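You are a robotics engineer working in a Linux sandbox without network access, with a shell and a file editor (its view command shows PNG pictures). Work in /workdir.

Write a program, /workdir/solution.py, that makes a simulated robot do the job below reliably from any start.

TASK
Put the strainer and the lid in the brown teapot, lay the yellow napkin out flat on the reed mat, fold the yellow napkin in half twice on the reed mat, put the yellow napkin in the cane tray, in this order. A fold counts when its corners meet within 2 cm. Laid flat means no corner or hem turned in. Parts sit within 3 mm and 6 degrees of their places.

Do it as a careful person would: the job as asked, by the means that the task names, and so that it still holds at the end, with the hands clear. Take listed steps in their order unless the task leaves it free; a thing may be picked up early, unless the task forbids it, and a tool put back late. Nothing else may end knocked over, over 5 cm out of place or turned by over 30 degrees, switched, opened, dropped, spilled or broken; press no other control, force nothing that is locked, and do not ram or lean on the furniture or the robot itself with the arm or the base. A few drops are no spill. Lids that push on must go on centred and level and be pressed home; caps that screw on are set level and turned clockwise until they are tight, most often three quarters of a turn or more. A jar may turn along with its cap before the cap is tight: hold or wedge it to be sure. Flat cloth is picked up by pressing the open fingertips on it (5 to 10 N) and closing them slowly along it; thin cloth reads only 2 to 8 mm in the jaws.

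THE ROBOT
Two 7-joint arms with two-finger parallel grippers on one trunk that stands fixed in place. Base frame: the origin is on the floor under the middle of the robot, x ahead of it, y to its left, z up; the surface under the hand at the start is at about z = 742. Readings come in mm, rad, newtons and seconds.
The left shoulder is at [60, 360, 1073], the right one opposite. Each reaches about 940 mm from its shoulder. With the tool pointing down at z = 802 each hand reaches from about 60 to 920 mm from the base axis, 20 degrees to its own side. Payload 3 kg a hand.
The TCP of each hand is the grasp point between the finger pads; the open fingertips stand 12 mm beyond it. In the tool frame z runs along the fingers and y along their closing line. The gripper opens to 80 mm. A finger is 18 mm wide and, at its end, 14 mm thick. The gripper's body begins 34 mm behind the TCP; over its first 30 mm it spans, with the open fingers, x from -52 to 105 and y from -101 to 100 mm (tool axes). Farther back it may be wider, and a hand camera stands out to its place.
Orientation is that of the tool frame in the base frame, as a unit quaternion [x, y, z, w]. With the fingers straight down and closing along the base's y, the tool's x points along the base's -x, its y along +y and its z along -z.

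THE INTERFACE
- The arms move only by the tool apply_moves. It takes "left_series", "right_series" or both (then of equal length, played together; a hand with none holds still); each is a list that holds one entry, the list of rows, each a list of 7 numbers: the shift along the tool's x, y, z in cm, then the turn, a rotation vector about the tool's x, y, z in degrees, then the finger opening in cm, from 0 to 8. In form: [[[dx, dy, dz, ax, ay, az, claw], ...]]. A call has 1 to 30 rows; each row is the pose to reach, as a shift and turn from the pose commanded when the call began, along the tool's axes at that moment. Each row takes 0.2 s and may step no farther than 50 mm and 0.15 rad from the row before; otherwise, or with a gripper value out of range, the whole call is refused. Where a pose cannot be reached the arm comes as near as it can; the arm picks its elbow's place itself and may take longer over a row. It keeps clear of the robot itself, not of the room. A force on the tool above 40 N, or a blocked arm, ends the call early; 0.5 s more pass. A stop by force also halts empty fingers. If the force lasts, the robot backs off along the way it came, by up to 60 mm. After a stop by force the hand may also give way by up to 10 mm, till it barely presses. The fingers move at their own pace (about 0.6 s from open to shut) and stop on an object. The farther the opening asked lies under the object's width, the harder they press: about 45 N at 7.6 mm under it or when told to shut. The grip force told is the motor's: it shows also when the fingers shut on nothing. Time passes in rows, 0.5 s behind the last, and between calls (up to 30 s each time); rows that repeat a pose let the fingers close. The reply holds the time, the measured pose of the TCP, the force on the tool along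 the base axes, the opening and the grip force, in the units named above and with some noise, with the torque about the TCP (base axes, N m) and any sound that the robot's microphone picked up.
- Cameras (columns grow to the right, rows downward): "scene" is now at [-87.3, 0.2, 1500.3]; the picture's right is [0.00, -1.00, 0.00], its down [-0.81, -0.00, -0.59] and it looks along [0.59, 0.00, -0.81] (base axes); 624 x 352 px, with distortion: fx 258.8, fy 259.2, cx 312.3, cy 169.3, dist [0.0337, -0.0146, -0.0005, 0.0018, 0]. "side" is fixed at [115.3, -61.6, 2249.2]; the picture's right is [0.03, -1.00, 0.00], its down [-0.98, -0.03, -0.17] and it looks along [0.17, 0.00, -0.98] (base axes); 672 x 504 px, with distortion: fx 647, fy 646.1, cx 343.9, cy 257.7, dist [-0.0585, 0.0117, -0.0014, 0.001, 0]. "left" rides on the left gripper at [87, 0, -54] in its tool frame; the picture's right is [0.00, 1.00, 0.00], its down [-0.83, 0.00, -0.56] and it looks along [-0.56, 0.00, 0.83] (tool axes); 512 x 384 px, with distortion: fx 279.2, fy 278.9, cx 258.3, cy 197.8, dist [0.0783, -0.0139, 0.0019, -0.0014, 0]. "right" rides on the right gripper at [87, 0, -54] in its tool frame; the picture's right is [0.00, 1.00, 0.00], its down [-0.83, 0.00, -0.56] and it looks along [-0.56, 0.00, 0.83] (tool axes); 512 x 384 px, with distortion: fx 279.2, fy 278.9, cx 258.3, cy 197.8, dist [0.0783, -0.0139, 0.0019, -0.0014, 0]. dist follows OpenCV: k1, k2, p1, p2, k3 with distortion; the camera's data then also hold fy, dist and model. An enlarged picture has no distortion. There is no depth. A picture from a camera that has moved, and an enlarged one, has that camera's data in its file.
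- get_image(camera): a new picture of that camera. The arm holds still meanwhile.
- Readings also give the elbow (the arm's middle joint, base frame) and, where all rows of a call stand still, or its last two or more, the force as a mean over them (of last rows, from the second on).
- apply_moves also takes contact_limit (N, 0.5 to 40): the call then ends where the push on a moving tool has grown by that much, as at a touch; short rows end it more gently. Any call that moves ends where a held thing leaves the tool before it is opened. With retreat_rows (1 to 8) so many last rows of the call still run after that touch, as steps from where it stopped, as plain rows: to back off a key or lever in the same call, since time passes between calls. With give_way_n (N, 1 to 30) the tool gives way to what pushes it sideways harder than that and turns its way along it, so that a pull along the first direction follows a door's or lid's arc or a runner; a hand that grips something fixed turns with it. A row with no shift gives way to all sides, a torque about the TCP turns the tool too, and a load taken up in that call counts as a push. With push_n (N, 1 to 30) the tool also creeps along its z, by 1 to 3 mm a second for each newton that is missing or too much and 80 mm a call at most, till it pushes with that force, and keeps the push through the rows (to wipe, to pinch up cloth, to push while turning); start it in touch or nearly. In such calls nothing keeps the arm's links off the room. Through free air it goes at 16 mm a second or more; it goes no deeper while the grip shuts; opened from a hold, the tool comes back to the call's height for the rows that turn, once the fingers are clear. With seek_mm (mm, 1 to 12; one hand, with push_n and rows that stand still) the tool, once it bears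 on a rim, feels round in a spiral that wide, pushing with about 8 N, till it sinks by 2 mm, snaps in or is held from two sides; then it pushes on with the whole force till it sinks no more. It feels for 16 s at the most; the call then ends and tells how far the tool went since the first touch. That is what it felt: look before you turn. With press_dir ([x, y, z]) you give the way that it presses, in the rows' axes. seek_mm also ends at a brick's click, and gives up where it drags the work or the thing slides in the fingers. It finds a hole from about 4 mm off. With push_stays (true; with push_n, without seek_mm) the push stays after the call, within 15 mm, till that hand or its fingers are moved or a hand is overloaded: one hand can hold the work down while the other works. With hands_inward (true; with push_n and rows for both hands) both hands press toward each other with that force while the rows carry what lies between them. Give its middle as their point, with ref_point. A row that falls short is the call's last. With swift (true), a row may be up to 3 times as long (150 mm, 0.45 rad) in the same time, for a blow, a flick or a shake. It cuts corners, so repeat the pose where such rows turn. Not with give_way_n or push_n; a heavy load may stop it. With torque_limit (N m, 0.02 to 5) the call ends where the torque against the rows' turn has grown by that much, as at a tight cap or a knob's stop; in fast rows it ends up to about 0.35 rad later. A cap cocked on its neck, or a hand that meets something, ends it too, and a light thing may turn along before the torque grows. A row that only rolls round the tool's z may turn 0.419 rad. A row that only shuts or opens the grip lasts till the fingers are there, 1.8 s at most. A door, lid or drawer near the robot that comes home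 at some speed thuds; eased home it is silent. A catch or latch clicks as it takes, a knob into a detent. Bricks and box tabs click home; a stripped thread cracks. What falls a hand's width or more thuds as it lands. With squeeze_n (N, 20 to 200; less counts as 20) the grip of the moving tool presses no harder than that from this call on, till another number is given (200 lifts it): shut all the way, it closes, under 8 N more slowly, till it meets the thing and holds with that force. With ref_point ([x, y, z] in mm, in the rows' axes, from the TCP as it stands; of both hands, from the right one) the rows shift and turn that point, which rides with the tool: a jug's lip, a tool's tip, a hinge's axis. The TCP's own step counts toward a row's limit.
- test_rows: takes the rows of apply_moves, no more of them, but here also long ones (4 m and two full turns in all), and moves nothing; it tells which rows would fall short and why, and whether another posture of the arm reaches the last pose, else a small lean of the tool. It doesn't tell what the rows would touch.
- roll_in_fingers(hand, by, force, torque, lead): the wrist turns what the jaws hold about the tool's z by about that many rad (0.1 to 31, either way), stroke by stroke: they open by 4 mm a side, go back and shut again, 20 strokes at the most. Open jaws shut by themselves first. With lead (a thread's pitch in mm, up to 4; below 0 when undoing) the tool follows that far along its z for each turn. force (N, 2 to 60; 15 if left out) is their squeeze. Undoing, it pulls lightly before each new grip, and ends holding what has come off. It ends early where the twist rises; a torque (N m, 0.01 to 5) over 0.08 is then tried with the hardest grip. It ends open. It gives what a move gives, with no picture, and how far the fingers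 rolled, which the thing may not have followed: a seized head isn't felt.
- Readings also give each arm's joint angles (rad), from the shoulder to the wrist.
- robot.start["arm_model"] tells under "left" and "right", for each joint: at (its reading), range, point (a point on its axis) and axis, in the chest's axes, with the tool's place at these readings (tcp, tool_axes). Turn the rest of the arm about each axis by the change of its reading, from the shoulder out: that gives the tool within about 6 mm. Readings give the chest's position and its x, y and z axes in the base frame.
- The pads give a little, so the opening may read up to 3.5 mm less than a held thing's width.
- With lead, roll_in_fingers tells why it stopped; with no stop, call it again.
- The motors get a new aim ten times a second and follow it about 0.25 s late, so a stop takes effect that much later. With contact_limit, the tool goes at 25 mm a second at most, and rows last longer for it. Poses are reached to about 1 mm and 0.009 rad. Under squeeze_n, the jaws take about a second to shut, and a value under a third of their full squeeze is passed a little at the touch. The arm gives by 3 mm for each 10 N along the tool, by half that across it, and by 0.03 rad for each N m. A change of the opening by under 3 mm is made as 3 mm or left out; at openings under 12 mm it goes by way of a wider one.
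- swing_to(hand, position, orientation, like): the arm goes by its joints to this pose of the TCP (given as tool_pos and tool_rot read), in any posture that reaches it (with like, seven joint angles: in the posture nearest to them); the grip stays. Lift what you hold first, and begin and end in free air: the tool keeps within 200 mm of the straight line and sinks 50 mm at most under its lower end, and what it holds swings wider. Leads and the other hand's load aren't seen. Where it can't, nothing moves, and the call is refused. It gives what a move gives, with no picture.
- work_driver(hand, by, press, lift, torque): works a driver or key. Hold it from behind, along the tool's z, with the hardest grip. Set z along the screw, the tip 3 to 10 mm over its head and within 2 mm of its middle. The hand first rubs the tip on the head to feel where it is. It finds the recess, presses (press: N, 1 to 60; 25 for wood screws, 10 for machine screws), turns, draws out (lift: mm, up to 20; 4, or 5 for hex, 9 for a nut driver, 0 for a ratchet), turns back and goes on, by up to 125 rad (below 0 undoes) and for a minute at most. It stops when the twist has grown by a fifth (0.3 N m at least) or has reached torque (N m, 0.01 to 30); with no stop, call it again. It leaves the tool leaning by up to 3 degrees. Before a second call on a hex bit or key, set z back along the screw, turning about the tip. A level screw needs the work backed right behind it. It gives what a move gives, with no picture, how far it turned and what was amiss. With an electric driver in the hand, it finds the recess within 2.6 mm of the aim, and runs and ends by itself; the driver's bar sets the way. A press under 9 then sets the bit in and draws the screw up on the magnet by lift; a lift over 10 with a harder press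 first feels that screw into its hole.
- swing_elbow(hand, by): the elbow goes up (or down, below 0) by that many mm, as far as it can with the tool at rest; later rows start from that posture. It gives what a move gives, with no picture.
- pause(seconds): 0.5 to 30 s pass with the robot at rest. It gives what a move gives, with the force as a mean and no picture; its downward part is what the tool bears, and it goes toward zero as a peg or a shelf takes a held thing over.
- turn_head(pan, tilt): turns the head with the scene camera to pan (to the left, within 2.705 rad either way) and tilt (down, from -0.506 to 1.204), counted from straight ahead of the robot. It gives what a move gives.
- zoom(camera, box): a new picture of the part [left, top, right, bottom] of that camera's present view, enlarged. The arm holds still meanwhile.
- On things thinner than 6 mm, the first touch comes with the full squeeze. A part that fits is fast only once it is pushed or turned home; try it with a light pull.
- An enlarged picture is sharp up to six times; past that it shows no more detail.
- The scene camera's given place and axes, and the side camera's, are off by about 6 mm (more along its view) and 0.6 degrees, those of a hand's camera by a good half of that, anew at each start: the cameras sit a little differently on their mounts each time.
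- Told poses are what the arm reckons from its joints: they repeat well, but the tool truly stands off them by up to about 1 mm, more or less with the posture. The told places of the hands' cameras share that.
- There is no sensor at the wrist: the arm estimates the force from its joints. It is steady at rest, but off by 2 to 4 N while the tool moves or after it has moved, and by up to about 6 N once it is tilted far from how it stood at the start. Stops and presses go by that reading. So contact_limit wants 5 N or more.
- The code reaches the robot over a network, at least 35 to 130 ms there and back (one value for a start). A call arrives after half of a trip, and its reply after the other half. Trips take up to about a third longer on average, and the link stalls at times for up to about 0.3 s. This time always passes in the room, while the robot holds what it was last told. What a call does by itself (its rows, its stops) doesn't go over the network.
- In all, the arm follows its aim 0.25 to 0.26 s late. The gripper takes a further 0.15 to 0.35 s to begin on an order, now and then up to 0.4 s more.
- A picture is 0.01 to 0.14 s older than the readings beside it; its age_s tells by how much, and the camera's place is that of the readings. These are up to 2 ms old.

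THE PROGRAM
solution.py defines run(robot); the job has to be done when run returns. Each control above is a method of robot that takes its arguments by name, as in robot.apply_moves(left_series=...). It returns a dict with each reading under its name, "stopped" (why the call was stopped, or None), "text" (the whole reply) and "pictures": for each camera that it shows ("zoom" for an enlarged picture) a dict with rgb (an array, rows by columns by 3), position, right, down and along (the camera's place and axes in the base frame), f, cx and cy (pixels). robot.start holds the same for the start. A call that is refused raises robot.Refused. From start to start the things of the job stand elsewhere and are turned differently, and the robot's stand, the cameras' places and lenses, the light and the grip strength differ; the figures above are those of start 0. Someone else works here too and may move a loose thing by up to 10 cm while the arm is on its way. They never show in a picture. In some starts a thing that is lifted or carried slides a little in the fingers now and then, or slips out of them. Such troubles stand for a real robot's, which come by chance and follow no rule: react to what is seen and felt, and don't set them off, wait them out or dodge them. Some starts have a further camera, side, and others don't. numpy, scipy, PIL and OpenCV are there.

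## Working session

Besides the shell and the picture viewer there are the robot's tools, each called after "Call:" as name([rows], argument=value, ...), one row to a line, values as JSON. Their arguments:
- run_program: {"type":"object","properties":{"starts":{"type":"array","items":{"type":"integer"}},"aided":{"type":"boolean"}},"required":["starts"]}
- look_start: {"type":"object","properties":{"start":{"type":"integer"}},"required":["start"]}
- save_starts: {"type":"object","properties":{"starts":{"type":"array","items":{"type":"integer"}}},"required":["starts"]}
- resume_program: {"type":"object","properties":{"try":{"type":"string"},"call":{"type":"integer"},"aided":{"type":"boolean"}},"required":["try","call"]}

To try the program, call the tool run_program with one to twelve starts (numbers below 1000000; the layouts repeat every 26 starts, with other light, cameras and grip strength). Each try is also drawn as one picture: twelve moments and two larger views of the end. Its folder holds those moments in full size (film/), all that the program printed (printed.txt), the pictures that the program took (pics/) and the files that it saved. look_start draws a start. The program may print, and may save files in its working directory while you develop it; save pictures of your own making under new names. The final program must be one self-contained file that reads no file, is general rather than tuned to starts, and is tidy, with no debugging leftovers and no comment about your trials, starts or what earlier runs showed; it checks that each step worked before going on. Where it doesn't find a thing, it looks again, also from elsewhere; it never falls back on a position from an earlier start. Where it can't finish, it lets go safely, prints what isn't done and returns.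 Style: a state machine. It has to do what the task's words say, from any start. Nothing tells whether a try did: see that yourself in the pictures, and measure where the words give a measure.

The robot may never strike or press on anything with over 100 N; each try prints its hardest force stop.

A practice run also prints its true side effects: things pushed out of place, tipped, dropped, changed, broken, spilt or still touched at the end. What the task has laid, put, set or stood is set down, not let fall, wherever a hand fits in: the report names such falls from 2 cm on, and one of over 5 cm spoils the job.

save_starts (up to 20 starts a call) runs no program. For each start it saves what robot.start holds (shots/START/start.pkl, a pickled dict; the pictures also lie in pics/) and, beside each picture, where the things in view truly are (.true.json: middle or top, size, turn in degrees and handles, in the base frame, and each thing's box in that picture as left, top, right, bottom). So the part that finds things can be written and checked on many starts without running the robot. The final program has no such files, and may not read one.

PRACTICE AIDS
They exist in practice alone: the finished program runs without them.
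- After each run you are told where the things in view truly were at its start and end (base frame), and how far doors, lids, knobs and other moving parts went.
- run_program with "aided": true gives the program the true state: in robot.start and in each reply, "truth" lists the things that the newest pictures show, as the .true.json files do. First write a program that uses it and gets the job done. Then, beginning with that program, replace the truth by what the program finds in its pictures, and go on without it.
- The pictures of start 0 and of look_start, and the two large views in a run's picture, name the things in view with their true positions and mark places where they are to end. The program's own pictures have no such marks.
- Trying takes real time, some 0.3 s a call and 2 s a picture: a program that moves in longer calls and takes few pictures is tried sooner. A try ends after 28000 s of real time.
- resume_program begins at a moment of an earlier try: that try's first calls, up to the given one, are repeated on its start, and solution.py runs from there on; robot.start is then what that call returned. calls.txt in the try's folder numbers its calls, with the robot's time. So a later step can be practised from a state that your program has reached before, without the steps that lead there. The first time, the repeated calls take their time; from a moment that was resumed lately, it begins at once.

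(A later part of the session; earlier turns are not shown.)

View /tmp/m.png

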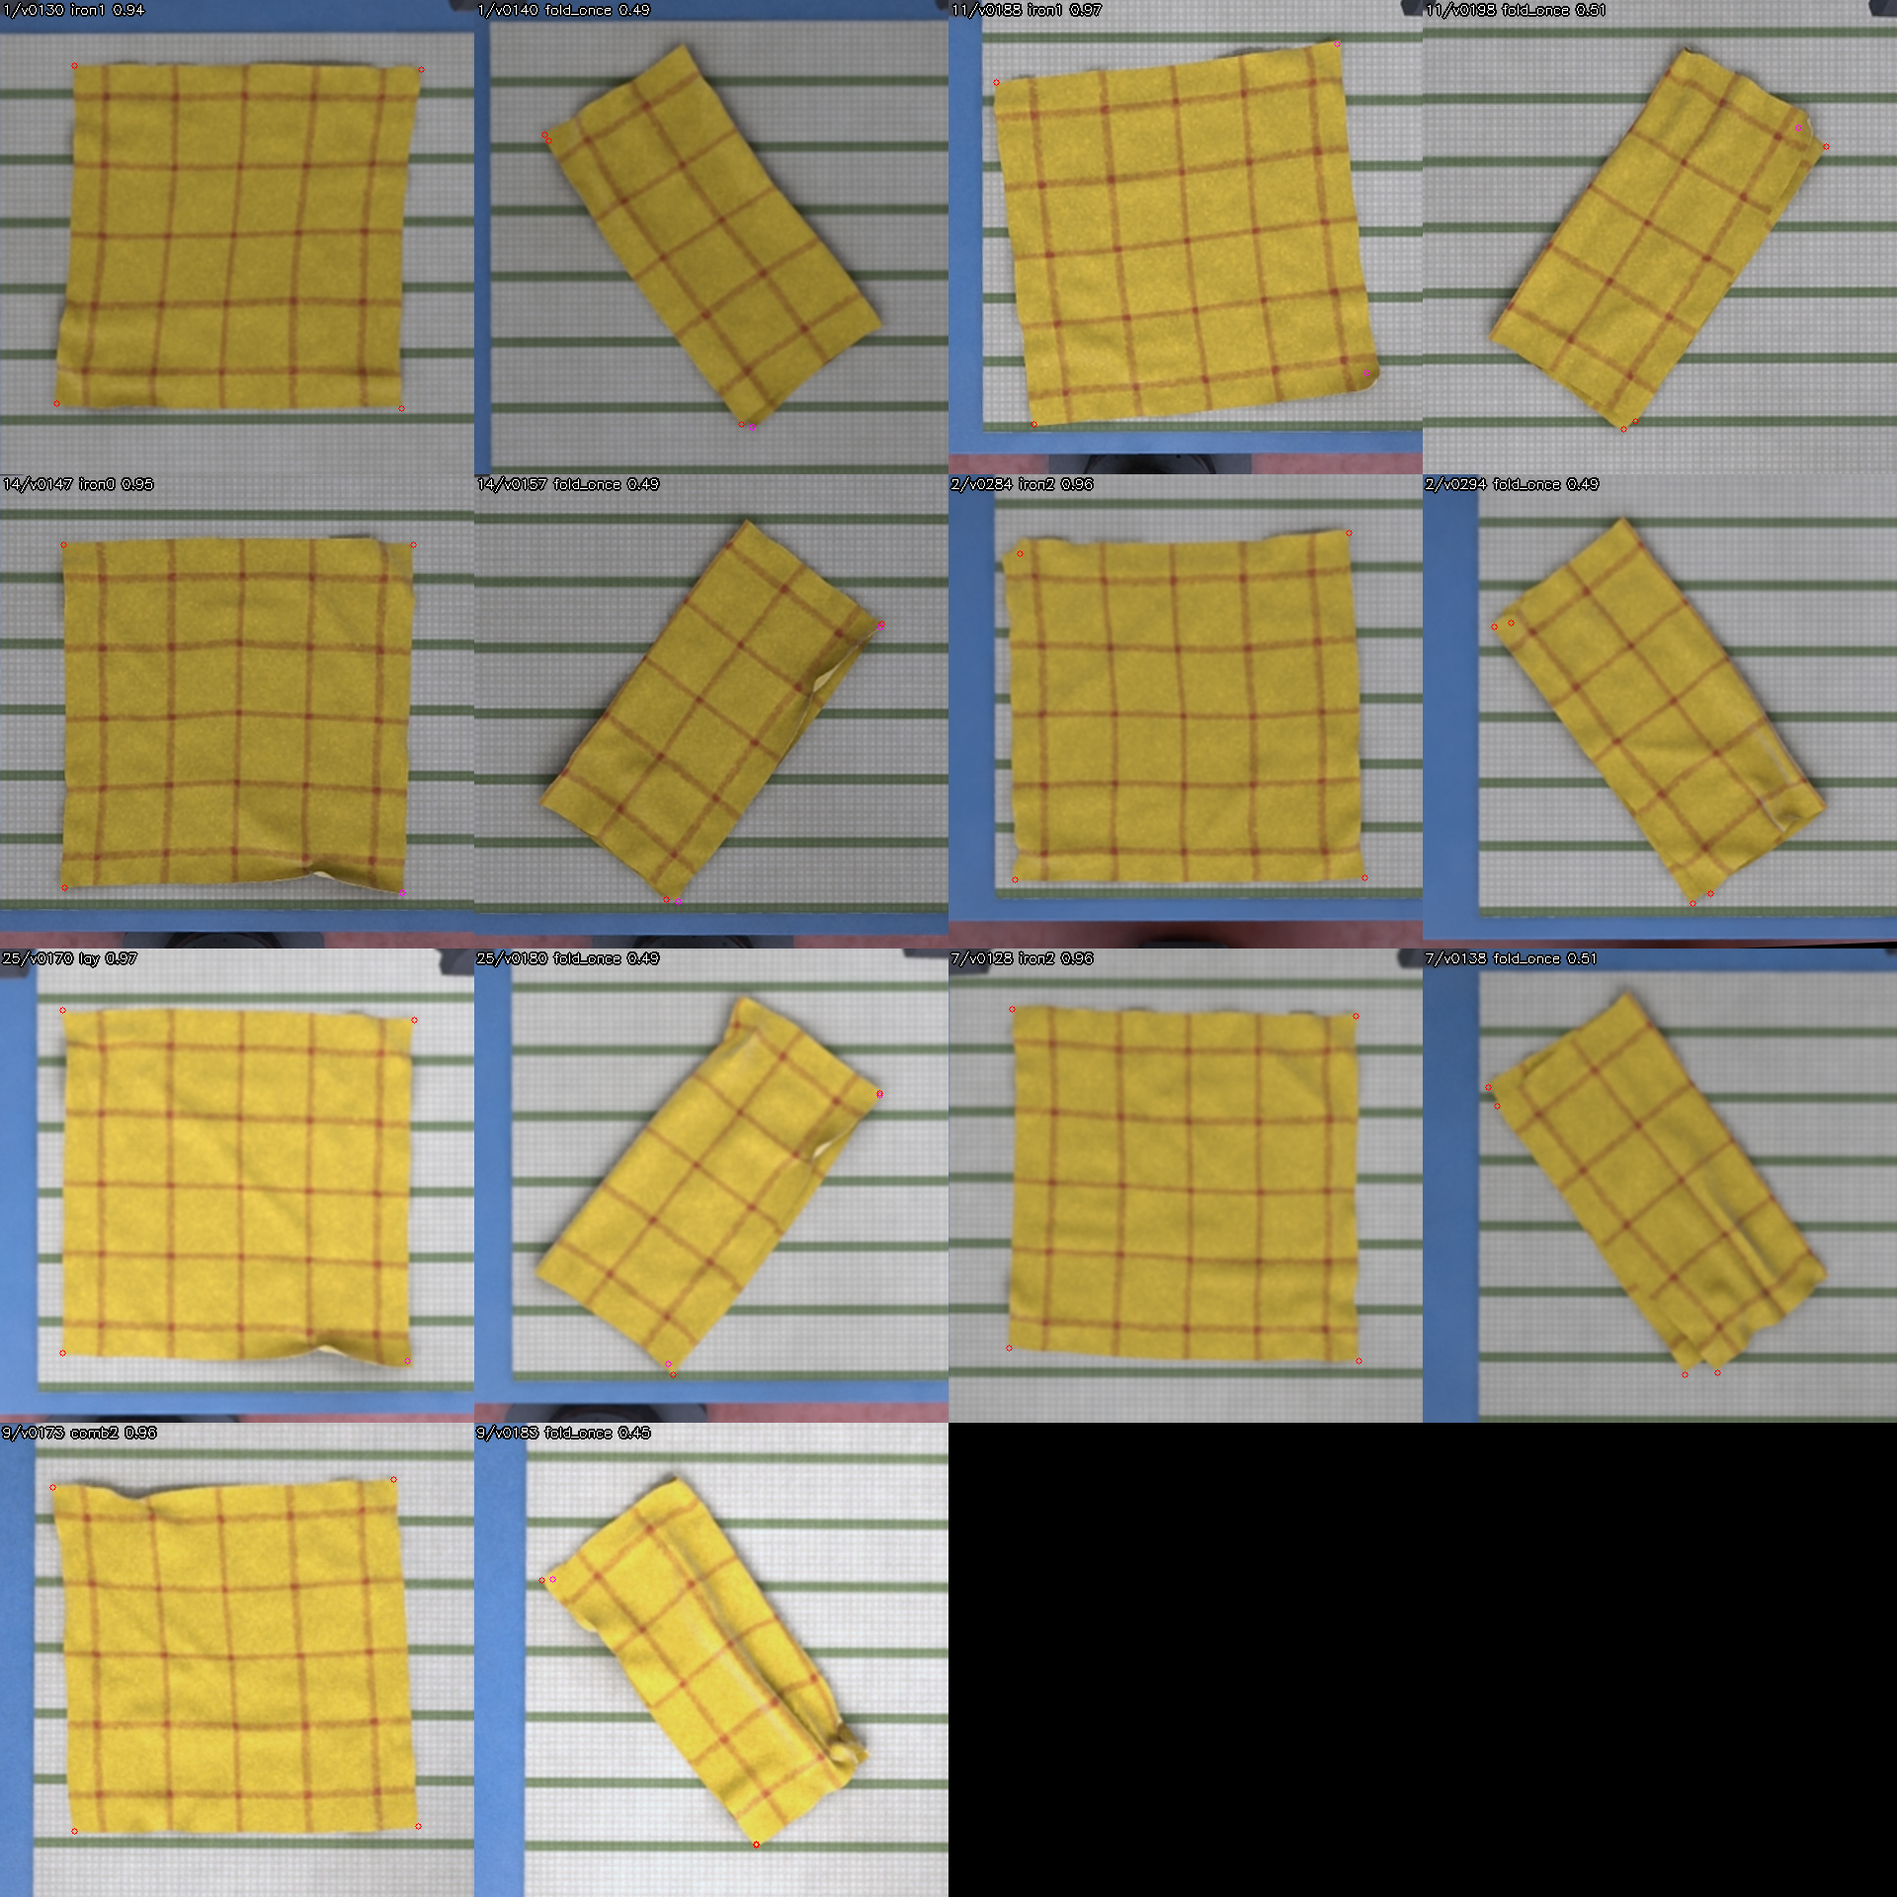

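```bash
cd /workdir/dev; wc -l *.py; cat p_head.py p_core.py
```

```text
    77 base0.py
    14 d_draw.py
   182 d_job.py
    36 d_log.py
    21 d_resume.py
    78 d_trace.py
    24 e1.py
    21 e2.py
    99 e3.py
    23 e4.py
   120 e5.py
   205 e6.py
   295 p_cloth.py
   294 p_core.py
   167 p_eyes.py
   183 p_fold.py
     4 p_head.py
    61 p_job.py
   153 p_outline.py
   115 p_shapes.py
   169 p_teapot.py
    51 t1.py
    21 x1.py
    26 x2.py
    24 x3.py
    24 x4.py
    33 x5.py
     1 x_until.py
  2521 total
"""Puts the strainer and the lid in the teapot, lays the napkin out flat, folds it twice and stows it in the tray.

Lengths are in mm and angles in degrees, in the robot's base frame. Job at the end of the file is the state machine.
"""
import copy
from collections import Counter, namedtuple

import cv2
import numpy as np
from scipy.ndimage import gaussian_filter1d, maximum_filter1d
from scipy.optimize import least_squares
from scipy.spatial.transform import Rotation

HANDS = ("left", "right")
SIDE = {"left": 1.0, "right": -1.0}
UP = np.array([0.0, 0.0, 1.0])
FINGERS_DOWN = np.diag([-1.0, 1.0, -1.0])
FINGERTIP = 12.0          # mm from the TCP to the end of the fingers
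FINGER_WIDTH = 18.0
WRIST_BACK, WRIST_SIDE = 207.0, 88.0
ARM_SPAN = 702.0          # shoulder to wrist, a little short of the stretched arm
SAFE_HEIGHT = 890.0       # the fingers pass over everything on the table

# A stop on a hand's way. None keeps a value; step is the length of a row in mm.
To = namedtuple("To", "position rotation claw step", defaults=(None, None, None, 45.0))


# ---------------------------------------------------------------- geometry

def unit(v):
    v = np.asarray(v, float)
    return v / max(np.linalg.norm(v), 1e-9)


def dist(a, b):
    return float(np.linalg.norm(np.asarray(a, float) - np.asarray(b, float)))


def heading(v):
    return float(np.degrees(np.arctan2(v[1], v[0])))


def along(degrees):
    return np.array([np.cos(np.radians(degrees)), np.sin(np.radians(degrees))])


def wrap(degrees):
    return (degrees + 180.0) % 360.0 - 180.0


def across(v):
    """The plane vector turned a quarter to the left."""
    return np.array([-v[1], v[0]], float)


def at(xy, z):
    return np.array([xy[0], xy[1], z], float)


def turn(axis, degrees):
    return Rotation.from_rotvec(unit(axis) * np.radians(degrees)).as_matrix()


def tool(yaw, tilt=0.0):
    """Fingers down, the camera behind them as seen along yaw; tilt swings the fingers toward yaw."""
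    return turn(UP, yaw) @ turn([0, -1, 0], tilt) @ FINGERS_DOWN


def fingertip_drop(rotation, claw):
    """How far the lowest edge of the fingertips lies under the TCP."""
    return float(np.abs(rotation[2]) @ [FINGER_WIDTH / 2, claw / 2 + 7, FINGERTIP])


def other(hand):
    return HANDS[hand == "left"]


def yaw_of(rotation):
    q = Rotation.from_matrix(rotation @ FINGERS_DOWN).as_quat()
    return wrap(2 * np.degrees(np.arctan2(q[2], q[3])))


# ---------------------------------------------------------------- arms

class Arms:
    """Moves the two hands through poses given in the base frame."""

    def __init__(self, robot):
        self.robot = robot
        self.reading = dict(robot.start)
        self.aim = {h: self.pose(h) for h in HANDS}
        self.claw = {h: min(self.opening(h), 80.0) if self.grip(h) < 3 else 0.0 for h in HANDS}
        chest = np.array(robot.start["chest position"])
        self.shoulder = {h: chest + robot.start["arm_model"][h]["point"][0] for h in HANDS}

    def pose(self, hand):
        return (np.array(self.reading[hand + "_tool_pos"], float),
                Rotation.from_quat(self.reading[hand + "_tool_rot"]).as_matrix())

    def opening(self, hand):
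        return self.reading[hand + "_opening"]

    def grip(self, hand):
        return self.reading[hand + "_grasp_force"]

    def force(self, hand):
        return np.array(self.reading[hand + "_ft_force"], float)

    def call(self, name, **arguments):
        reply = getattr(self.robot, name)(**arguments)
        self.reading.update(reply)
        return reply

    def bearing(self, hand, point):
        return heading(np.asarray(point)[:2] - self.shoulder[hand][:2])

    def spare(self, hand, position, rotation):
        """How many mm of reach the arm has left at this pose."""
        axis = rotation[:, 2]
        d = position - WRIST_BACK * axis - self.shoulder[hand]
        lengthwise = d @ axis
        return ARM_SPAN - np.hypot(lengthwise, np.linalg.norm(d - lengthwise * axis) - WRIST_SIDE)

    def leaned(self, hand, position, rotation):
        """The rotation, with the fingers swung outward as far as it takes to reach the position."""
        hinge = at(-across(along(self.bearing(hand, position))), 0)
        options = [turn(hinge, a) @ rotation for a in range(0, 61, 3)]
        spare = [self.spare(hand, position, r) for r in options]
        return next((r for r, s in zip(options, spare) if s >= 0), options[int(np.argmax(spare))])

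    def roll(self, hand, position, yaw):
        """How far the wrist is rolled from the middle of its range."""
        return wrap(yaw - self.bearing(hand, position) + 45 * SIDE[hand])

    def rows(self, hand, poses):
        p0, r0 = self.aim[hand]
        return [[float(v) for v in (*(r0.T @ (p - p0) / 10),
                                    *Rotation.from_matrix(r0.T @ r).as_rotvec(degrees=True), claw / 10)]
                for p, r, claw in poses]

    def unwound(self, hand, position, rotation):
        """A pose as six numbers that blend without taking the wrist through its end stop."""
        yaw = yaw_of(rotation)
        lean = Rotation.from_matrix(turn(UP, -yaw) @ rotation @ FINGERS_DOWN).as_rotvec(degrees=True)
        yaw = self.roll(hand, position, yaw) + self.bearing(hand, position) - 45 * SIDE[hand]
        return np.r_[position, yaw, lean[:2]]

    def trace(self, ways):
        """Cuts the ways of the hands into rows of equal number."""
        now = {h: To(*self.aim[h], self.claw[h]) for h in ways}
        poses = {h: [] for h in ways}
        for k in range(max(map(len, ways.values()))):
            ends, count = {}, 1
            for h, way in ways.items():
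                goal = To(*(old if new is None else new for old, new in zip(now[h], way[min(k, len(way) - 1)])))
                ends[h] = self.unwound(h, *now[h][:2]), self.unwound(h, *goal[:2])
                change = ends[h][1] - ends[h][0]
                count = max(count, int(np.ceil(np.linalg.norm(change[:3]) / goal.step)),
                            int(np.ceil((abs(change[3]) + np.linalg.norm(change[4:])) / 8.4)))
                now[h] = goal
            for h in ways:
                for v in np.linspace(*ends[h], count + 1)[1:]:
                    lean = Rotation.from_rotvec([v[4], v[5], 0], degrees=True).as_matrix()
                    poses[h].append((v[:3], turn(UP, v[3]) @ lean @ FINGERS_DOWN, now[h].claw))
        return poses

    def move(self, ways, rest=0, **options):
        """Plays the ways together. True if every hand got to the end of its way."""
        poses = {h: p + p[-1:] * rest for h, p in self.trace(ways).items()}
        for first in range(0, len(next(iter(poses.values()))), 30):
            part = {h: p[first:first + 30] for h, p in poses.items()}
            reply = self.call("apply_moves", **{h + "_series": [self.rows(h, p)] for h, p in part.items()}, **options)
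            arrived = not reply["stopped"]
            for h, p in part.items():
                position, rotation, self.claw[h] = p[-1]
                off = dist(self.pose(h)[0], position) > 8 or \
                    Rotation.from_matrix(rotation.T @ self.pose(h)[1]).magnitude() > 0.06
                if "push_n" in options or reply["stopped"] or off:
                    self.aim[h] = self.pose(h)
                    arrived &= "push_n" in options or not off
                else:
                    self.aim[h] = (position, rotation)
            if not arrived:
                return False
        return True

    def clear(self, ways):
        """True if the hands can go these ways without falling short."""
        series = {}
        for h, poses in self.trace(ways).items():
            picked = np.linspace(len(poses) - 1, 0, min(len(poses), 30)).round().astype(int)[::-1]
            series[h + "_series"] = [self.rows(h, [poses[k] for k in picked])]
        try:
            return not any("fall short" in key for key in self.robot.test_rows(**series))
        except self.robot.Refused:
            return False

    def swing(self, hand, position, rotation, **options):
        try:
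            self.call("swing_to", hand=hand, position=position.tolist(),
                      orientation=Rotation.from_matrix(rotation).as_quat().tolist(), **options)
        except self.robot.Refused:
            return False
        self.aim[hand] = self.pose(hand)
        return True

    def unwind(self, hand):
        """Brings a twisted upper arm back into the plane of the arm, with the tool left where it is."""
        joints = [float(j) for j in self.reading[hand + "_joint angles"]]
        if abs(joints[2]) > 0.55 and self.aim[hand][0][2] > SAFE_HEIGHT + 30:
            joints[0] = -SIDE[hand] * float(np.radians(self.bearing(hand, self.aim[hand][0])))
            joints[2] = joints[4] = 0.0
            self.swing(hand, *self.aim[hand], like=joints)

    def travel(self, goals):
        """Lifts the hands off the work and apart, and takes them to their goals in free air."""
        gap = (self.aim["left"][0] - self.aim["right"][0])[:2]
        apart = at(unit(gap), 0) * max(340 - np.linalg.norm(gap), 0) / 2
        ways = {h: [To(self.raised(h, 790), step=30), To(self.raised(h, SAFE_HEIGHT) + SIDE[h] * apart), goal]
                for h, goal in goals.items()}
        arrived = self.move(ways, rest=1)
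        for hand in sorted(goals, key=lambda h: -SIDE[h] * goals[h].position[1]):
            self.unwind(hand)
            if not (arrived or self.move({hand: [To(self.raised(hand, SAFE_HEIGHT + 50)), goals[hand]]}, rest=1)):
                self.swing(hand, *goals[hand][:2])
        return all(dist(self.aim[h][0], goal.position) < 10 for h, goal in goals.items())

    def settle(self, hand):
        """Takes up what the hand is off its aim."""
        self.move({hand: [To(2 * self.aim[hand][0] - self.pose(hand)[0])]})

    def shifted(self, hand, by):
        return self.aim[hand][0] + np.asarray(by, float)

    def raised(self, hand, z):
        """Straight above the hand, no lower than z."""
        return at(self.aim[hand][0], max(self.aim[hand][0][2], z))


# ---------------------------------------------------------------- cameras

class View:
    """A picture with its camera."""

    def __init__(self, picture, gain=1.0):
        self.rgb = np.ascontiguousarray(picture["rgb"] * gain, np.float32)
        self.position = np.array(picture["position"], float)
        self.axes = np.array([picture[k] for k in ("right", "down", "along")], float)
        self.focal = np.array([picture["f"], picture.get("fy", picture["f"])], float)
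        self.centre = np.array([picture["cx"], picture["cy"]], float)
        self.distortion = np.array(picture.get("dist", np.zeros(5)), float)
        self.size = np.array(self.rgb.shape[1::-1], float)

    def remounted(self, error):
        """The same view from a camera that is shifted (mm) and turned (degrees) along its own axes."""
        view = copy.copy(self)
        view.position = self.position + error[:3] @ self.axes
        view.axes = Rotation.from_rotvec(error[3:], degrees=True).as_matrix() @ self.axes
        return view

    def pixels(self, points):
        local = (np.asarray(points, float) - self.position) @ self.axes.T
        depth = np.maximum(local[..., 2], 1e-3)
        x, y = np.clip(local[..., 0] / depth, -2, 2), np.clip(local[..., 1] / depth, -2, 2)
        k1, k2, p1, p2, k3 = self.distortion
        r = np.minimum(x * x + y * y, 3.0)
        gain = 1 + r * (k1 + r * (k2 + r * k3))
        return np.stack([x * gain + 2 * p1 * x * y + p2 * (r + 2 * x * x),
                         y * gain + 2 * p2 * x * y + p1 * (r + 2 * y * y)], -1) * self.focal + self.centre

    def rays(self, pixels):
        flat = (np.asarray(pixels, float).reshape(-1, 2) - self.centre) / self.focal
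        flat = cv2.undistortPoints(flat[:, None], np.eye(3), self.distortion)[:, 0]
        return np.c_[flat, np.ones(len(flat))] @ self.axes

    def on_plane(self, pixels, z):
        rays = self.rays(pixels)
        return self.position[:2] + rays[:, :2] * ((z - self.position[2]) / rays[:, 2])[:, None]


class Plan:
    """A view drawn onto a level plane: rows run along the base's x, columns along its y."""

    def __init__(self, view, middle, half, z, scale=1.0):
        self.origin = np.asarray(middle, float)[:2] - half
        self.scale = scale
        count = np.ceil(2 * np.broadcast_to(half, 2) / scale).astype(int)
        grid = np.stack(np.meshgrid(np.arange(count[0]), np.arange(count[1]), indexing="ij"), -1)
        self.grid = self.origin + grid * scale
        uv = view.pixels(np.dstack([self.grid, np.full(count, z)])).astype(np.float32)
        self.seen = ((uv > 1) & (uv < view.size - 2)).all(-1)
        self.rgb = cv2.remap(view.rgb, uv[..., 0], uv[..., 1], cv2.INTER_LINEAR)

    def points(self, pixels):
        return self.origin + np.asarray(pixels, float)[..., ::-1] * self.scale

    def pixels(self, points):
        return ((np.asarray(points, float)[..., :2] - self.origin) / self.scale)[..., ::-1]
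```

```bash
cd /workdir/dev; cat p_shapes.py p_outline.py p_eyes.py
```

```text
# ---------------------------------------------------------------- seeing rigid things

# A level edge: points about its middle, their outward normals, and a shade that rises across it.
Shape = namedtuple("Shape", "points normals shade")


def blueness(rgb):
    return (rgb[..., 2] - rgb[..., 0]) / (rgb.mean() + 10)


def brightness(rgb):
    return np.sqrt(rgb.mean(-1) / (rgb.mean() + 10))


def darkness(rgb):
    return -3 * brightness(rgb)


def not_brown(rgb):
    light = np.log(rgb + 8)
    return 2 * (light[..., 1] - light[..., 0])


def circle(radius, shade):
    normals = along(np.arange(0, 360, 4.0)).T
    return Shape(radius * normals, normals, shade)


def rectangle(size, shade):
    normals = along(np.repeat([0, 90, 180, 270], 40)).T
    slide = np.tile(np.linspace(-0.85, 0.85, 40), 4)[:, None] * normals[:, ::-1]
    return Shape((normals + slide) * size / 2, normals, shade)


def turned(shape, yaw):
    rotation = turn(UP, yaw)[:2, :2]
    return Shape(shape.points @ rotation.T, shape.normals @ rotation.T, shape.shade)


def match(plan, shape):
    """For each place in the plan, the share of the shape's edge that is seen when it is put there."""
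    slope = np.array(np.gradient(cv2.GaussianBlur(shape.shade(plan.rgb), (0, 0), 1.0)))
    slope *= cv2.erode(plan.seen.astype(np.uint8), np.ones((5, 5))) / (np.linalg.norm(slope, axis=0) + 0.04)
    cells = np.round(shape.points / plan.scale).astype(int)
    half = np.abs(cells).max()
    kernels = np.zeros((2, 2 * half + 1, 2 * half + 1), np.float32)
    for kernel, part in zip(kernels, shape.normals.T):
        np.add.at(kernel, tuple((cells + half).T), part / len(cells))
    return sum(cv2.filter2D(s, -1, k, borderType=cv2.BORDER_CONSTANT) for s, k in zip(slope, kernels))


def best_place(plan, score):
    return plan.points(np.unravel_index(score.argmax(), score.shape)[::-1]), float(score.max())


def edge_pixels(view, shape, middle, reach):
    """Where the shade rises most within reach of each point of the shape: the pixels and whose they are."""
    steps = np.linspace(-reach, reach, 41)
    probes = middle[:2] + shape.points[:, None] + steps[:, None] * shape.normals[:, None]
    uv = view.pixels(np.dstack([probes, np.full(probes.shape[:2], middle[2])])).astype(np.float32)
    rise = gaussian_filter1d(cv2.remap(shape.shade(view.rgb), uv[..., 0], uv[..., 1], cv2.INTER_LINEAR), 2.0, order=1)
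    rise *= ((uv > 1) & (uv < view.size - 2)).all((1, 2))[:, None]
    top = rise.max(1)
    index = np.flatnonzero((top > 0.3 * np.percentile(top, 85)) & (top > 0) & (np.abs(rise.argmax(1) - 20) < 18))
    weight = np.maximum(rise[index] - 0.7 * top[index, None], 0) * (np.abs(np.arange(41) - rise[index].argmax(1)[:, None]) < 7)
    return (uv[index] * weight[..., None]).sum(1) / weight.sum(1)[:, None], index


def edge_misses(view, pixels, shape, index, middle):
    return ((view.on_plane(pixels, middle[2]) - middle[:2] - shape.points[index]) * shape.normals[index]).sum(1)


def fit_circle(view, shape, middle, give):
    """The circle's middle, its height free by about give mm, and the share of its edge that fits."""
    guess = middle = np.array(middle, float)
    for reach in (5.0, 2.5):
        pixels, index = edge_pixels(view, shape, middle, reach)
        if len(index) < 12:
            return middle, 0.0
        fit = least_squares(lambda m: np.r_[edge_misses(view, pixels, shape, index, m), (m[2] - guess[2]) / give],
                            middle, loss="cauchy", f_scale=0.5)
        middle = fit.x
    return middle, float((np.abs(fit.fun[:-1]) < 0.8).sum() / len(shape.points))


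def find_rectangle(view, shape, near, half, yaws):
    """The middle and yaw of the rectangle, and the share of its edge that is seen."""
    plan = Plan(view, near, half, near[2], 5.0)
    (middle, share), yaw = max(((best_place(plan, match(plan, turned(shape, yaw))), yaw) for yaw in yaws),
                               key=lambda found: found[0][1])
    return at(middle, near[2]), yaw, share


def calibrate(views, shape, middle, yaw):
    """Fits the mat's place and the mounting errors of both hand cameras to the mat's edges in all views."""
    likely = np.r_[np.tile([2.5, 2.5, 4.5, 0.22, 0.22, 0.22], 2), np.full(3 * len(views), 0.6)]

    def mounts(x):
        return {"left": x[3:9], "right": x[9:15]}

    def corrected(x):
        return [view.remounted(mounts(x)[hand] + np.r_[sway, 0, 0, 0])
                for (hand, view), sway in zip(views, x[15:].reshape(-1, 3))]

    def misses(x):
        return np.concatenate([edge_misses(view, pixels, turned(shape, x[2]), index, at(x, middle[2])) / 1.5
                               for view, (pixels, index) in zip(corrected(x), edges) if len(index)])

    x = np.r_[middle[:2], yaw, np.zeros(len(likely))]
    for reach in (22.0, 7.0):
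        edges = [edge_pixels(view, turned(shape, x[2]), at(x, middle[2]), reach) for view in corrected(x)]
        x = least_squares(lambda v: np.r_[np.arctan(misses(v)), v[3:] / likely], x).x
    return x[:2], mounts(x), float(np.mean(np.abs(misses(x)) < 0.7))


# ---------------------------------------------------------------- seeing the napkin

NAPKIN = 290.0
HEM_INSET = 28.0          # mm between a hem and the check line beside it


def tint(rgb):
    """Red over green and green over blue, as logarithms: shading drops out of both."""
    light = np.log(rgb + 4)
    return light[..., :2] - light[..., 1:]


def disc(radius):
    return cv2.getStructuringElement(cv2.MORPH_ELLIPSE, (2 * int(radius) + 1,) * 2)


def line_through(points):
    """A point of the line that fits best, and its direction from the first point to the last."""
    middle = points.mean(0)
    direction = np.linalg.svd(points - middle, full_matrices=False)[2][0]
    return middle, direction * np.sign(direction @ (points[-1] - points[0]))


def crossing(one, other):
    (p, d), (q, e) = one, other
    return p + d * ((q - p) @ across(e)) / (d @ across(e))


class Corner:
    """A tip of the outline with the two stretches of edge that leave it, one point a millimetre."""

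    def __init__(self, tip, legs, directions, checked):
        self.tip, self.legs, self.directions, self.checked = tip, legs, directions, checked
        self.inward = unit(directions[0] + directions[1])


class Outline:
    """The napkin in a plan: its edge (one point a millimetre, anticlockwise), check lines and corners."""

    def __init__(self, plan, on_cane):
        self.plan = plan
        red, yellow = np.moveaxis(cv2.GaussianBlur(tint(plan.rgb), (0, 0), 0.7), -1, 0)
        pure = ((yellow > np.where(on_cane, 0.66, 0.56)) & (red > 0.03) & (red < 0.25) & plan.seen).astype(np.uint8)
        pure = cv2.morphologyEx(pure, cv2.MORPH_OPEN, disc(2 / plan.scale))
        cloth = np.where(on_cane, yellow > 0.58, (yellow + 2 * red > 0.55) & (yellow > 0.22))
        cloth &= plan.seen & (cv2.dilate(pure, disc(9 / plan.scale)) > 0)
        cloth = cv2.morphologyEx(cloth.astype(np.uint8), cv2.MORPH_CLOSE, disc(2 / plan.scale))
        rims = cv2.findContours(cloth, cv2.RETR_EXTERNAL, cv2.CHAIN_APPROX_NONE)[0]
        rim = max(rims, key=cv2.contourArea, default=None)
        self.area = 0.0 if rim is None else cv2.contourArea(rim) * plan.scale ** 2
        self.found = self.area > 3000
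        if not self.found:
            return
        self.mask = cv2.drawContours(np.zeros_like(cloth), [rim], -1, 1, -1)
        self.whole = bool(cv2.erode(plan.seen.astype(np.uint8), disc(3), borderValue=0)[self.mask > 0].all())
        self.middle = plan.points(np.argwhere(self.mask)[:, ::-1]).mean(0)
        self.lines = ((red - np.median(red[self.mask > 0])) * cv2.erode(self.mask, disc(2))).astype(np.float32)
        edge = gaussian_filter1d(plan.points(rim[:, 0]), 1.5, axis=0, mode="wrap")
        if cv2.contourArea(edge.astype(np.float32), True) < 0:
            edge = edge[::-1]
        edge = np.r_[edge, edge[:1]]
        walked = np.r_[0, np.cumsum(np.linalg.norm(np.diff(edge, axis=0), axis=1))]
        self.edge = np.stack([np.interp(np.arange(int(walked[-1])), walked, c) for c in edge.T], -1)
        self.corners = self.find_corners()

    def sample(self, image, points):
        uv = self.plan.pixels(points).astype(np.float32).reshape(-1, np.shape(points)[-2], 2)
        return cv2.remap(image, uv[..., 0], uv[..., 1], cv2.INTER_LINEAR).reshape(np.shape(points)[:-1])

    def bends(self, reach):
        """The turn of the edge at each point, in degrees; positive where it juts out."""
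        ahead, behind = np.roll(self.edge, -reach, 0) - self.edge, self.edge - np.roll(self.edge, reach, 0)
        return wrap(np.degrees(np.arctan2(ahead[:, 1], ahead[:, 0]) - np.arctan2(behind[:, 1], behind[:, 0])))

    def line_beside(self, start, direction, inward, length):
        """How plainly a check line runs beside this stretch of edge, as it does beside a hem."""
        steps, depths = np.arange(5.0, length, 2), np.arange(10, 46)
        best, inset = 0.0, 0
        for slant in np.linspace(-0.12, 0.12, 5):
            deep = depths[:, None] + slant * (steps - steps.mean())
            strips = [self.sample(self.lines, start + steps[:, None] * direction + (deep + shift)[..., None] * inward)
                      for shift in (-7, 0, 7)]
            crest = np.percentile(strips[1], 25, axis=1) - np.maximum(*(np.median(s, axis=1) for s in strips[::2]))
            if crest.max() > best:
                best, inset = crest.max(), depths[crest.argmax()]
        return best * np.interp(abs(inset - HEM_INSET), (5, 12), (1, 0))

    def find_corners(self):
        count, sharp, gentle = len(self.edge), self.bends(16), np.abs(self.bends(18))
        corners = []
        for i in np.flatnonzero((sharp > 45) & (sharp >= maximum_filter1d(sharp, 31, mode="wrap"))):
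            legs, lines = [], []
            for sign in (1, -1):
                index = (i + sign * np.arange(min(300, count // 2))) % count
                kink = gentle[index] * (np.arange(len(index)) > 26)
                first = int(np.argmax(kink > 24)) if (kink > 24).any() else len(index) - 1
                legs.append(self.edge[index[:first + int(np.argmax(kink[first:first + 22])) + 1]])
                lines.append(line_through(legs[-1][5:45]))
            directions = [line[1] for line in lines]
            square = abs(directions[0] @ directions[1]) < 0.35
            tip = crossing(*lines) if square else self.edge[i]
            checked = min(self.line_beside(tip, directions[k], directions[1 - k], min(len(legs[k]), 55)) for k in (0, 1))
            corners.append(Corner(tip, legs, directions, checked if square and dist(tip, self.edge[i]) < 10 else 0.0))
        return corners

    def tips(self):
        """The places on the edge where it juts out."""
        bends = self.bends(30)
        return np.flatnonzero((bends > 22) & (bends >= maximum_filter1d(bends, 41, mode="wrap")))

    def hems(self):
        """For each point of the edge, whether it runs straight with a check line beside it."""
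        count, straight = len(self.edge), np.abs(self.bends(24)) < 28
        plain = np.zeros(count, bool)
        for i in np.flatnonzero(straight)[::8]:
            index = np.arange(i - 22, i + 23) % count
            middle, direction = line_through(self.edge[index])
            plain[index] |= self.line_beside(middle - 25 * direction, direction, across(direction), 46) > 0.045
        return plain

    def box(self):
        """The middle of the smallest rectangle round it, and its short and long side as vectors."""
        points = cv2.boxPoints(cv2.minAreaRect(self.edge.astype(np.float32))).astype(float)
        return (points.mean(0), *sorted([points[1] - points[0], points[2] - points[1]], key=np.linalg.norm))

    def quad(self):
        """The four corners that the sides point to, anticlockwise, whatever became of the tips."""
        box = cv2.boxPoints(cv2.minAreaRect(self.edge.astype(np.float32))).astype(float)
        box = box[np.argsort([heading(p - self.middle) for p in box])]
        for _ in range(3):
            sides = []
            for a, b in zip(box, np.roll(box, -1, 0)):
                direction = unit(b - a)
                share, off = (self.edge - a) @ direction / dist(a, b), (self.edge - a) @ across(direction)
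                near = (np.abs(share - 0.5) < 0.33) & (np.abs(off) < 45)
                sides.append(line_through(self.edge[near][np.argsort(share[near])]) if near.sum() > 20 else (a, direction))
            box = np.array([crossing(sides[k - 1], sides[k]) for k in range(4)])
        return box

    def flaws(self, quad):
        """For each corner of the quad, about how many mm of cloth are missing there."""
        sides = np.linalg.norm(quad - np.roll(quad, 1, 0), axis=1)
        short = NAPKIN - 4 - np.minimum(sides, np.roll(sides, -1))
        unsure = [all(c.checked < 0.03 or dist(c.tip, point) > 15 for c in self.corners) for point in quad]
        return np.array([dist(point, self.nearest(point)) for point in quad]) + 0.6 * short.clip(0) + 6.0 * np.array(unsure)

    def inward(self, tip):
        return unit(self.edge[np.linalg.norm(self.edge - tip, axis=1) < 40].mean(0) - tip)

    def nearest(self, point):
        return self.edge[np.argmin(np.linalg.norm(self.edge - point, axis=1))]


# ---------------------------------------------------------------- the table and what stands on it

TABLE_Z, MAT_Z, TRAY_Z, TRAY_RIM_Z = 740.0, 742.0, 745.0, 760.0
MAT_HALF = 220.0
TRAY_SIZE = np.array([360.0, 220.0])
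MAT = rectangle(np.full(2, 2 * MAT_HALF), blueness)
TRAY = rectangle(TRAY_SIZE, blueness)

# A round thing shows an edge this high over its foot, and is brown or not at the probe's radius.
Round = namedtuple("Round", "edge height probe brown")
MOUTH = Round(circle(26.2, brightness), 77.0, 30.0, True)
SEATED_LID = Round(circle(30.3, darkness), 9.0, 21.0, True)
# A part is gripped this high over its foot, from this opening to this width; seated, its foot is at this z.
Part = namedtuple("Part", "name look height grip claw width seat")
STRAINER = Part("strainer", Round(circle(23.0, brightness), 55.0, 26.0, False), 57.0, 53.0, 80.0, 57.8, 780.0)
LID = Part("lid", Round(circle(30.3, not_brown), 9.0, 21.0, True), 33.0, 30.5, 50.0, 17.0, 830.0)


def find_round(view, thing, near, half, floor, apart_from=None, least=0.45):
    """The foot of the round thing within half of near, or None; floor gives the height under a place."""
    plan = Plan(view, near, half + 36, floor(near) + thing.height, max(half / 220, 0.7))
    score = match(plan, thing.edge)
    if apart_from is not None:
        score[np.linalg.norm(plan.grid - apart_from, axis=-1) < 70] = 0
    for _ in range(4):
        spot, matched = best_place(plan, score)
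        score[np.linalg.norm(plan.grid - spot, axis=-1) < 15] = 0
        middle, fitted = fit_circle(view, thing.edge, at(spot, floor(spot) + thing.height), 0.1)
        ring = np.c_[middle[:2] + thing.probe * thing.edge.normals, np.full(len(thing.edge.normals), middle[2])]
        uv = np.clip(view.pixels(ring), 0, view.size - 1).astype(int)
        brown = np.percentile(not_brown(view.rgb[uv[:, 1], uv[:, 0]]), 30) < -0.2
        if (matched + fitted) / 2 > least and brown == thing.brown:
            return middle - thing.height * UP
    return None


class Eyes:
    """Takes the hand cameras over the table and corrects their pictures."""

    SIGHT_LINE = unit([-0.46, 0.0, 0.89])  # in the tool frame, through a part of the picture clear of the fingers

    def __init__(self, arms):
        self.arms = arms
        self.errors = {camera: np.zeros(6) for camera in (*HANDS, "scene")}
        self.gains = {camera: np.ones(3) for camera in self.errors}  # they make the mat look grey
        self.lens, self.mount = {}, {}
        for hand in HANDS:
            position, rotation = arms.pose(hand)
            self.lens[hand] = lens = View(arms.robot.start["pictures"][hand])
            self.mount[hand] = (lens.position - position) @ rotation, lens.axes @ rotation

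    def view(self, camera):
        picture = self.arms.call("get_image", camera=camera)["pictures"][camera]
        return View(picture, self.gains[camera]).remounted(self.errors[camera])

    def close_up(self, hand, middle, half):
        """An enlarged view of the square about the middle."""
        position, rotation = self.arms.pose(hand)
        lens = copy.copy(self.lens[hand])
        lens.position, lens.axes = position + rotation @ self.mount[hand][0], self.mount[hand][1] @ rotation.T
        uv = np.clip(lens.pixels(middle + half * np.array([[1, 1, 0], [1, -1, 0], [-1, 1, 0], [-1, -1, 0]])), 0, lens.size)
        if np.ptp(uv, axis=0).min() < 40:
            return self.view(hand)
        reply = self.arms.call("zoom", camera=hand, box=[int(v) for v in (*uv.min(0), *uv.max(0))])
        return View(reply["pictures"]["zoom"], self.gains[hand]).remounted(self.errors[hand])

    def station(self, hand, target, yaw, distance):
        """The pose from which the camera looks at the target as steeply as the arm allows."""
        hinge = at(-across(along(self.arms.bearing(hand, target))), 0)
        stops = []
        for lean in sorted(range(-24, 49, 3), key=abs):
            rotation = turn(hinge, lean) @ tool(yaw, -27)
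            stops.append(To(target - rotation @ (self.mount[hand][0] + distance * self.SIGHT_LINE), rotation, 80.0))
        return min(stops, key=lambda stop: max(abs(self.arms.spare(hand, *stop[:2]) - 125), 110))

    def parked(self, hand, clear_of):
        """A pose on the hand's own side, well away from that place."""
        return To(np.array([600.0, SIDE[hand] * max(440, SIDE[hand] * clear_of[1] + 430), 960.0]), tool(-30 * SIDE[hand]), 80.0)

    def go_over(self, target, hand=None, yaw=0.0, distance=430.0):
        """Brings a camera over the target and tells whose it is."""
        hand = hand or HANDS[int(target[1] < -30)]
        stop = self.station(hand, target, yaw, distance)
        self.arms.travel({hand: stop, other(hand): self.parked(other(hand), stop.position)})
        return hand


class Stuck(Exception):
    """The job cannot go on."""


class Table:
    """Where the mat, the tray and the teapot are."""

    def __init__(self, arms, eyes):
        self.arms, self.eyes = arms, eyes
        self.mat = self.tray = self.pot = None
        self.tray_yaw = 0.0

    def find_mat(self):
        """Finds the mat, and by its edges and its colour sets the hand cameras right."""
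        yaws = range(-12, 13, 3)
        for pan, tilt in ((None, None), (0.0, 0.85), (-0.4, 0.75), (0.4, 0.75)):
            if pan is not None:
                self.arms.travel({h: self.eyes.parked(h, [0, 250 * SIDE[h]]) for h in HANDS})
                self.arms.call("turn_head", pan=pan, tilt=tilt)
            middle, _, share = find_rectangle(self.eyes.view("scene"), MAT, at([650, 0], MAT_Z), np.array([550, 750]), yaws)
            if share < 0.55:
                continue
            views = [(h, self.eyes.view(self.eyes.go_over(middle, h, yaw)))
                     for h, yaw in (("right", 0), ("right", 90), ("left", -90), ("left", 0))]
            middle, yaw, _ = find_rectangle(views[0][1], MAT, middle, 320, yaws)
            self.mat, errors, share = calibrate(views, MAT, middle, yaw)
            if share > 0.8:
                self.eyes.errors.update(errors)
                for hand, view in views:
                    plan = Plan(view, self.mat, 200, MAT_Z, 4.0)
                    red, yellow = np.median(tint(plan.rgb[plan.seen]), 0)
                    self.eyes.gains[hand] = np.exp([-red, 0.0, yellow])
                return
        raise Stuck("the reed mat was not found")

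    def find_tray(self):
        """Finds the cane tray beside the mat, and the teapot by its mouth or by what is in it."""
        for shift, yaw in (((0, -350), 90), ((-30, -350), 0), ((-70, -480), 0)):
            near = at(self.mat + shift, TRAY_RIM_Z)
            view = self.eyes.view(self.eyes.go_over(near, "right", yaw))
            middle, self.tray_yaw, share = find_rectangle(view, TRAY, near, 330, range(-30, 31, 3))
            self.tray = middle[:2]
            pot = self.pot_in(view, self.tray, 300)
            self.pot = self.pot if pot is None else pot
            if share > 0.4 and self.pot is not None:
                return
        raise Stuck("the cane tray with the teapot was not found")

    def pot_in(self, view, near, half):
        for thing, z in ((STRAINER.look, STRAINER.seat), (MOUTH, TRAY_Z)):
            foot = find_round(view, thing, near, half, lambda _: z)
            if foot is not None:
                return foot[:2]
        return None

    def in_tray(self, points, margin=0.0):
        local = (np.asarray(points)[..., :2] - self.tray) @ turn(UP, self.tray_yaw)[:2, :2]
        return (np.abs(local) < TRAY_SIZE / 2 + margin).all(-1)

    def on_mat(self, points, margin=0.0):
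        return (np.abs(np.asarray(points)[..., :2] - self.mat) < MAT_HALF + margin).all(-1)

    def floor(self, spot):
        return MAT_Z if self.on_mat(spot, 8) else TRAY_Z if self.in_tray(spot) else TABLE_Z

    def misses_pot(self, position, rotation):
        """True if the gripper's body keeps clear of the teapot."""
        x, y, _ = (at(self.pot, position[2] + 34) - position) @ rotation
        return position[2] > 850 or np.hypot(max(-52 - x, x - 105, 0), max(abs(y) - 101, 0)) > 98

    def places(self, first):
        """Where to look for a thing: where it was last, then all over the table."""
        shifts = ((70, 340), (0, 0), (0, -350), (250, 300), (-100, 430), (250, -100))
        return ([] if first is None else [first[:2]]) + [self.mat + shift for shift in shifts]

    def napkin_in(self, view, near, half, scale=1.0):
        plan = Plan(view, near, half, self.floor(near) + 1, scale)
        return Outline(plan, self.in_tray(plan.grid, 12))
```

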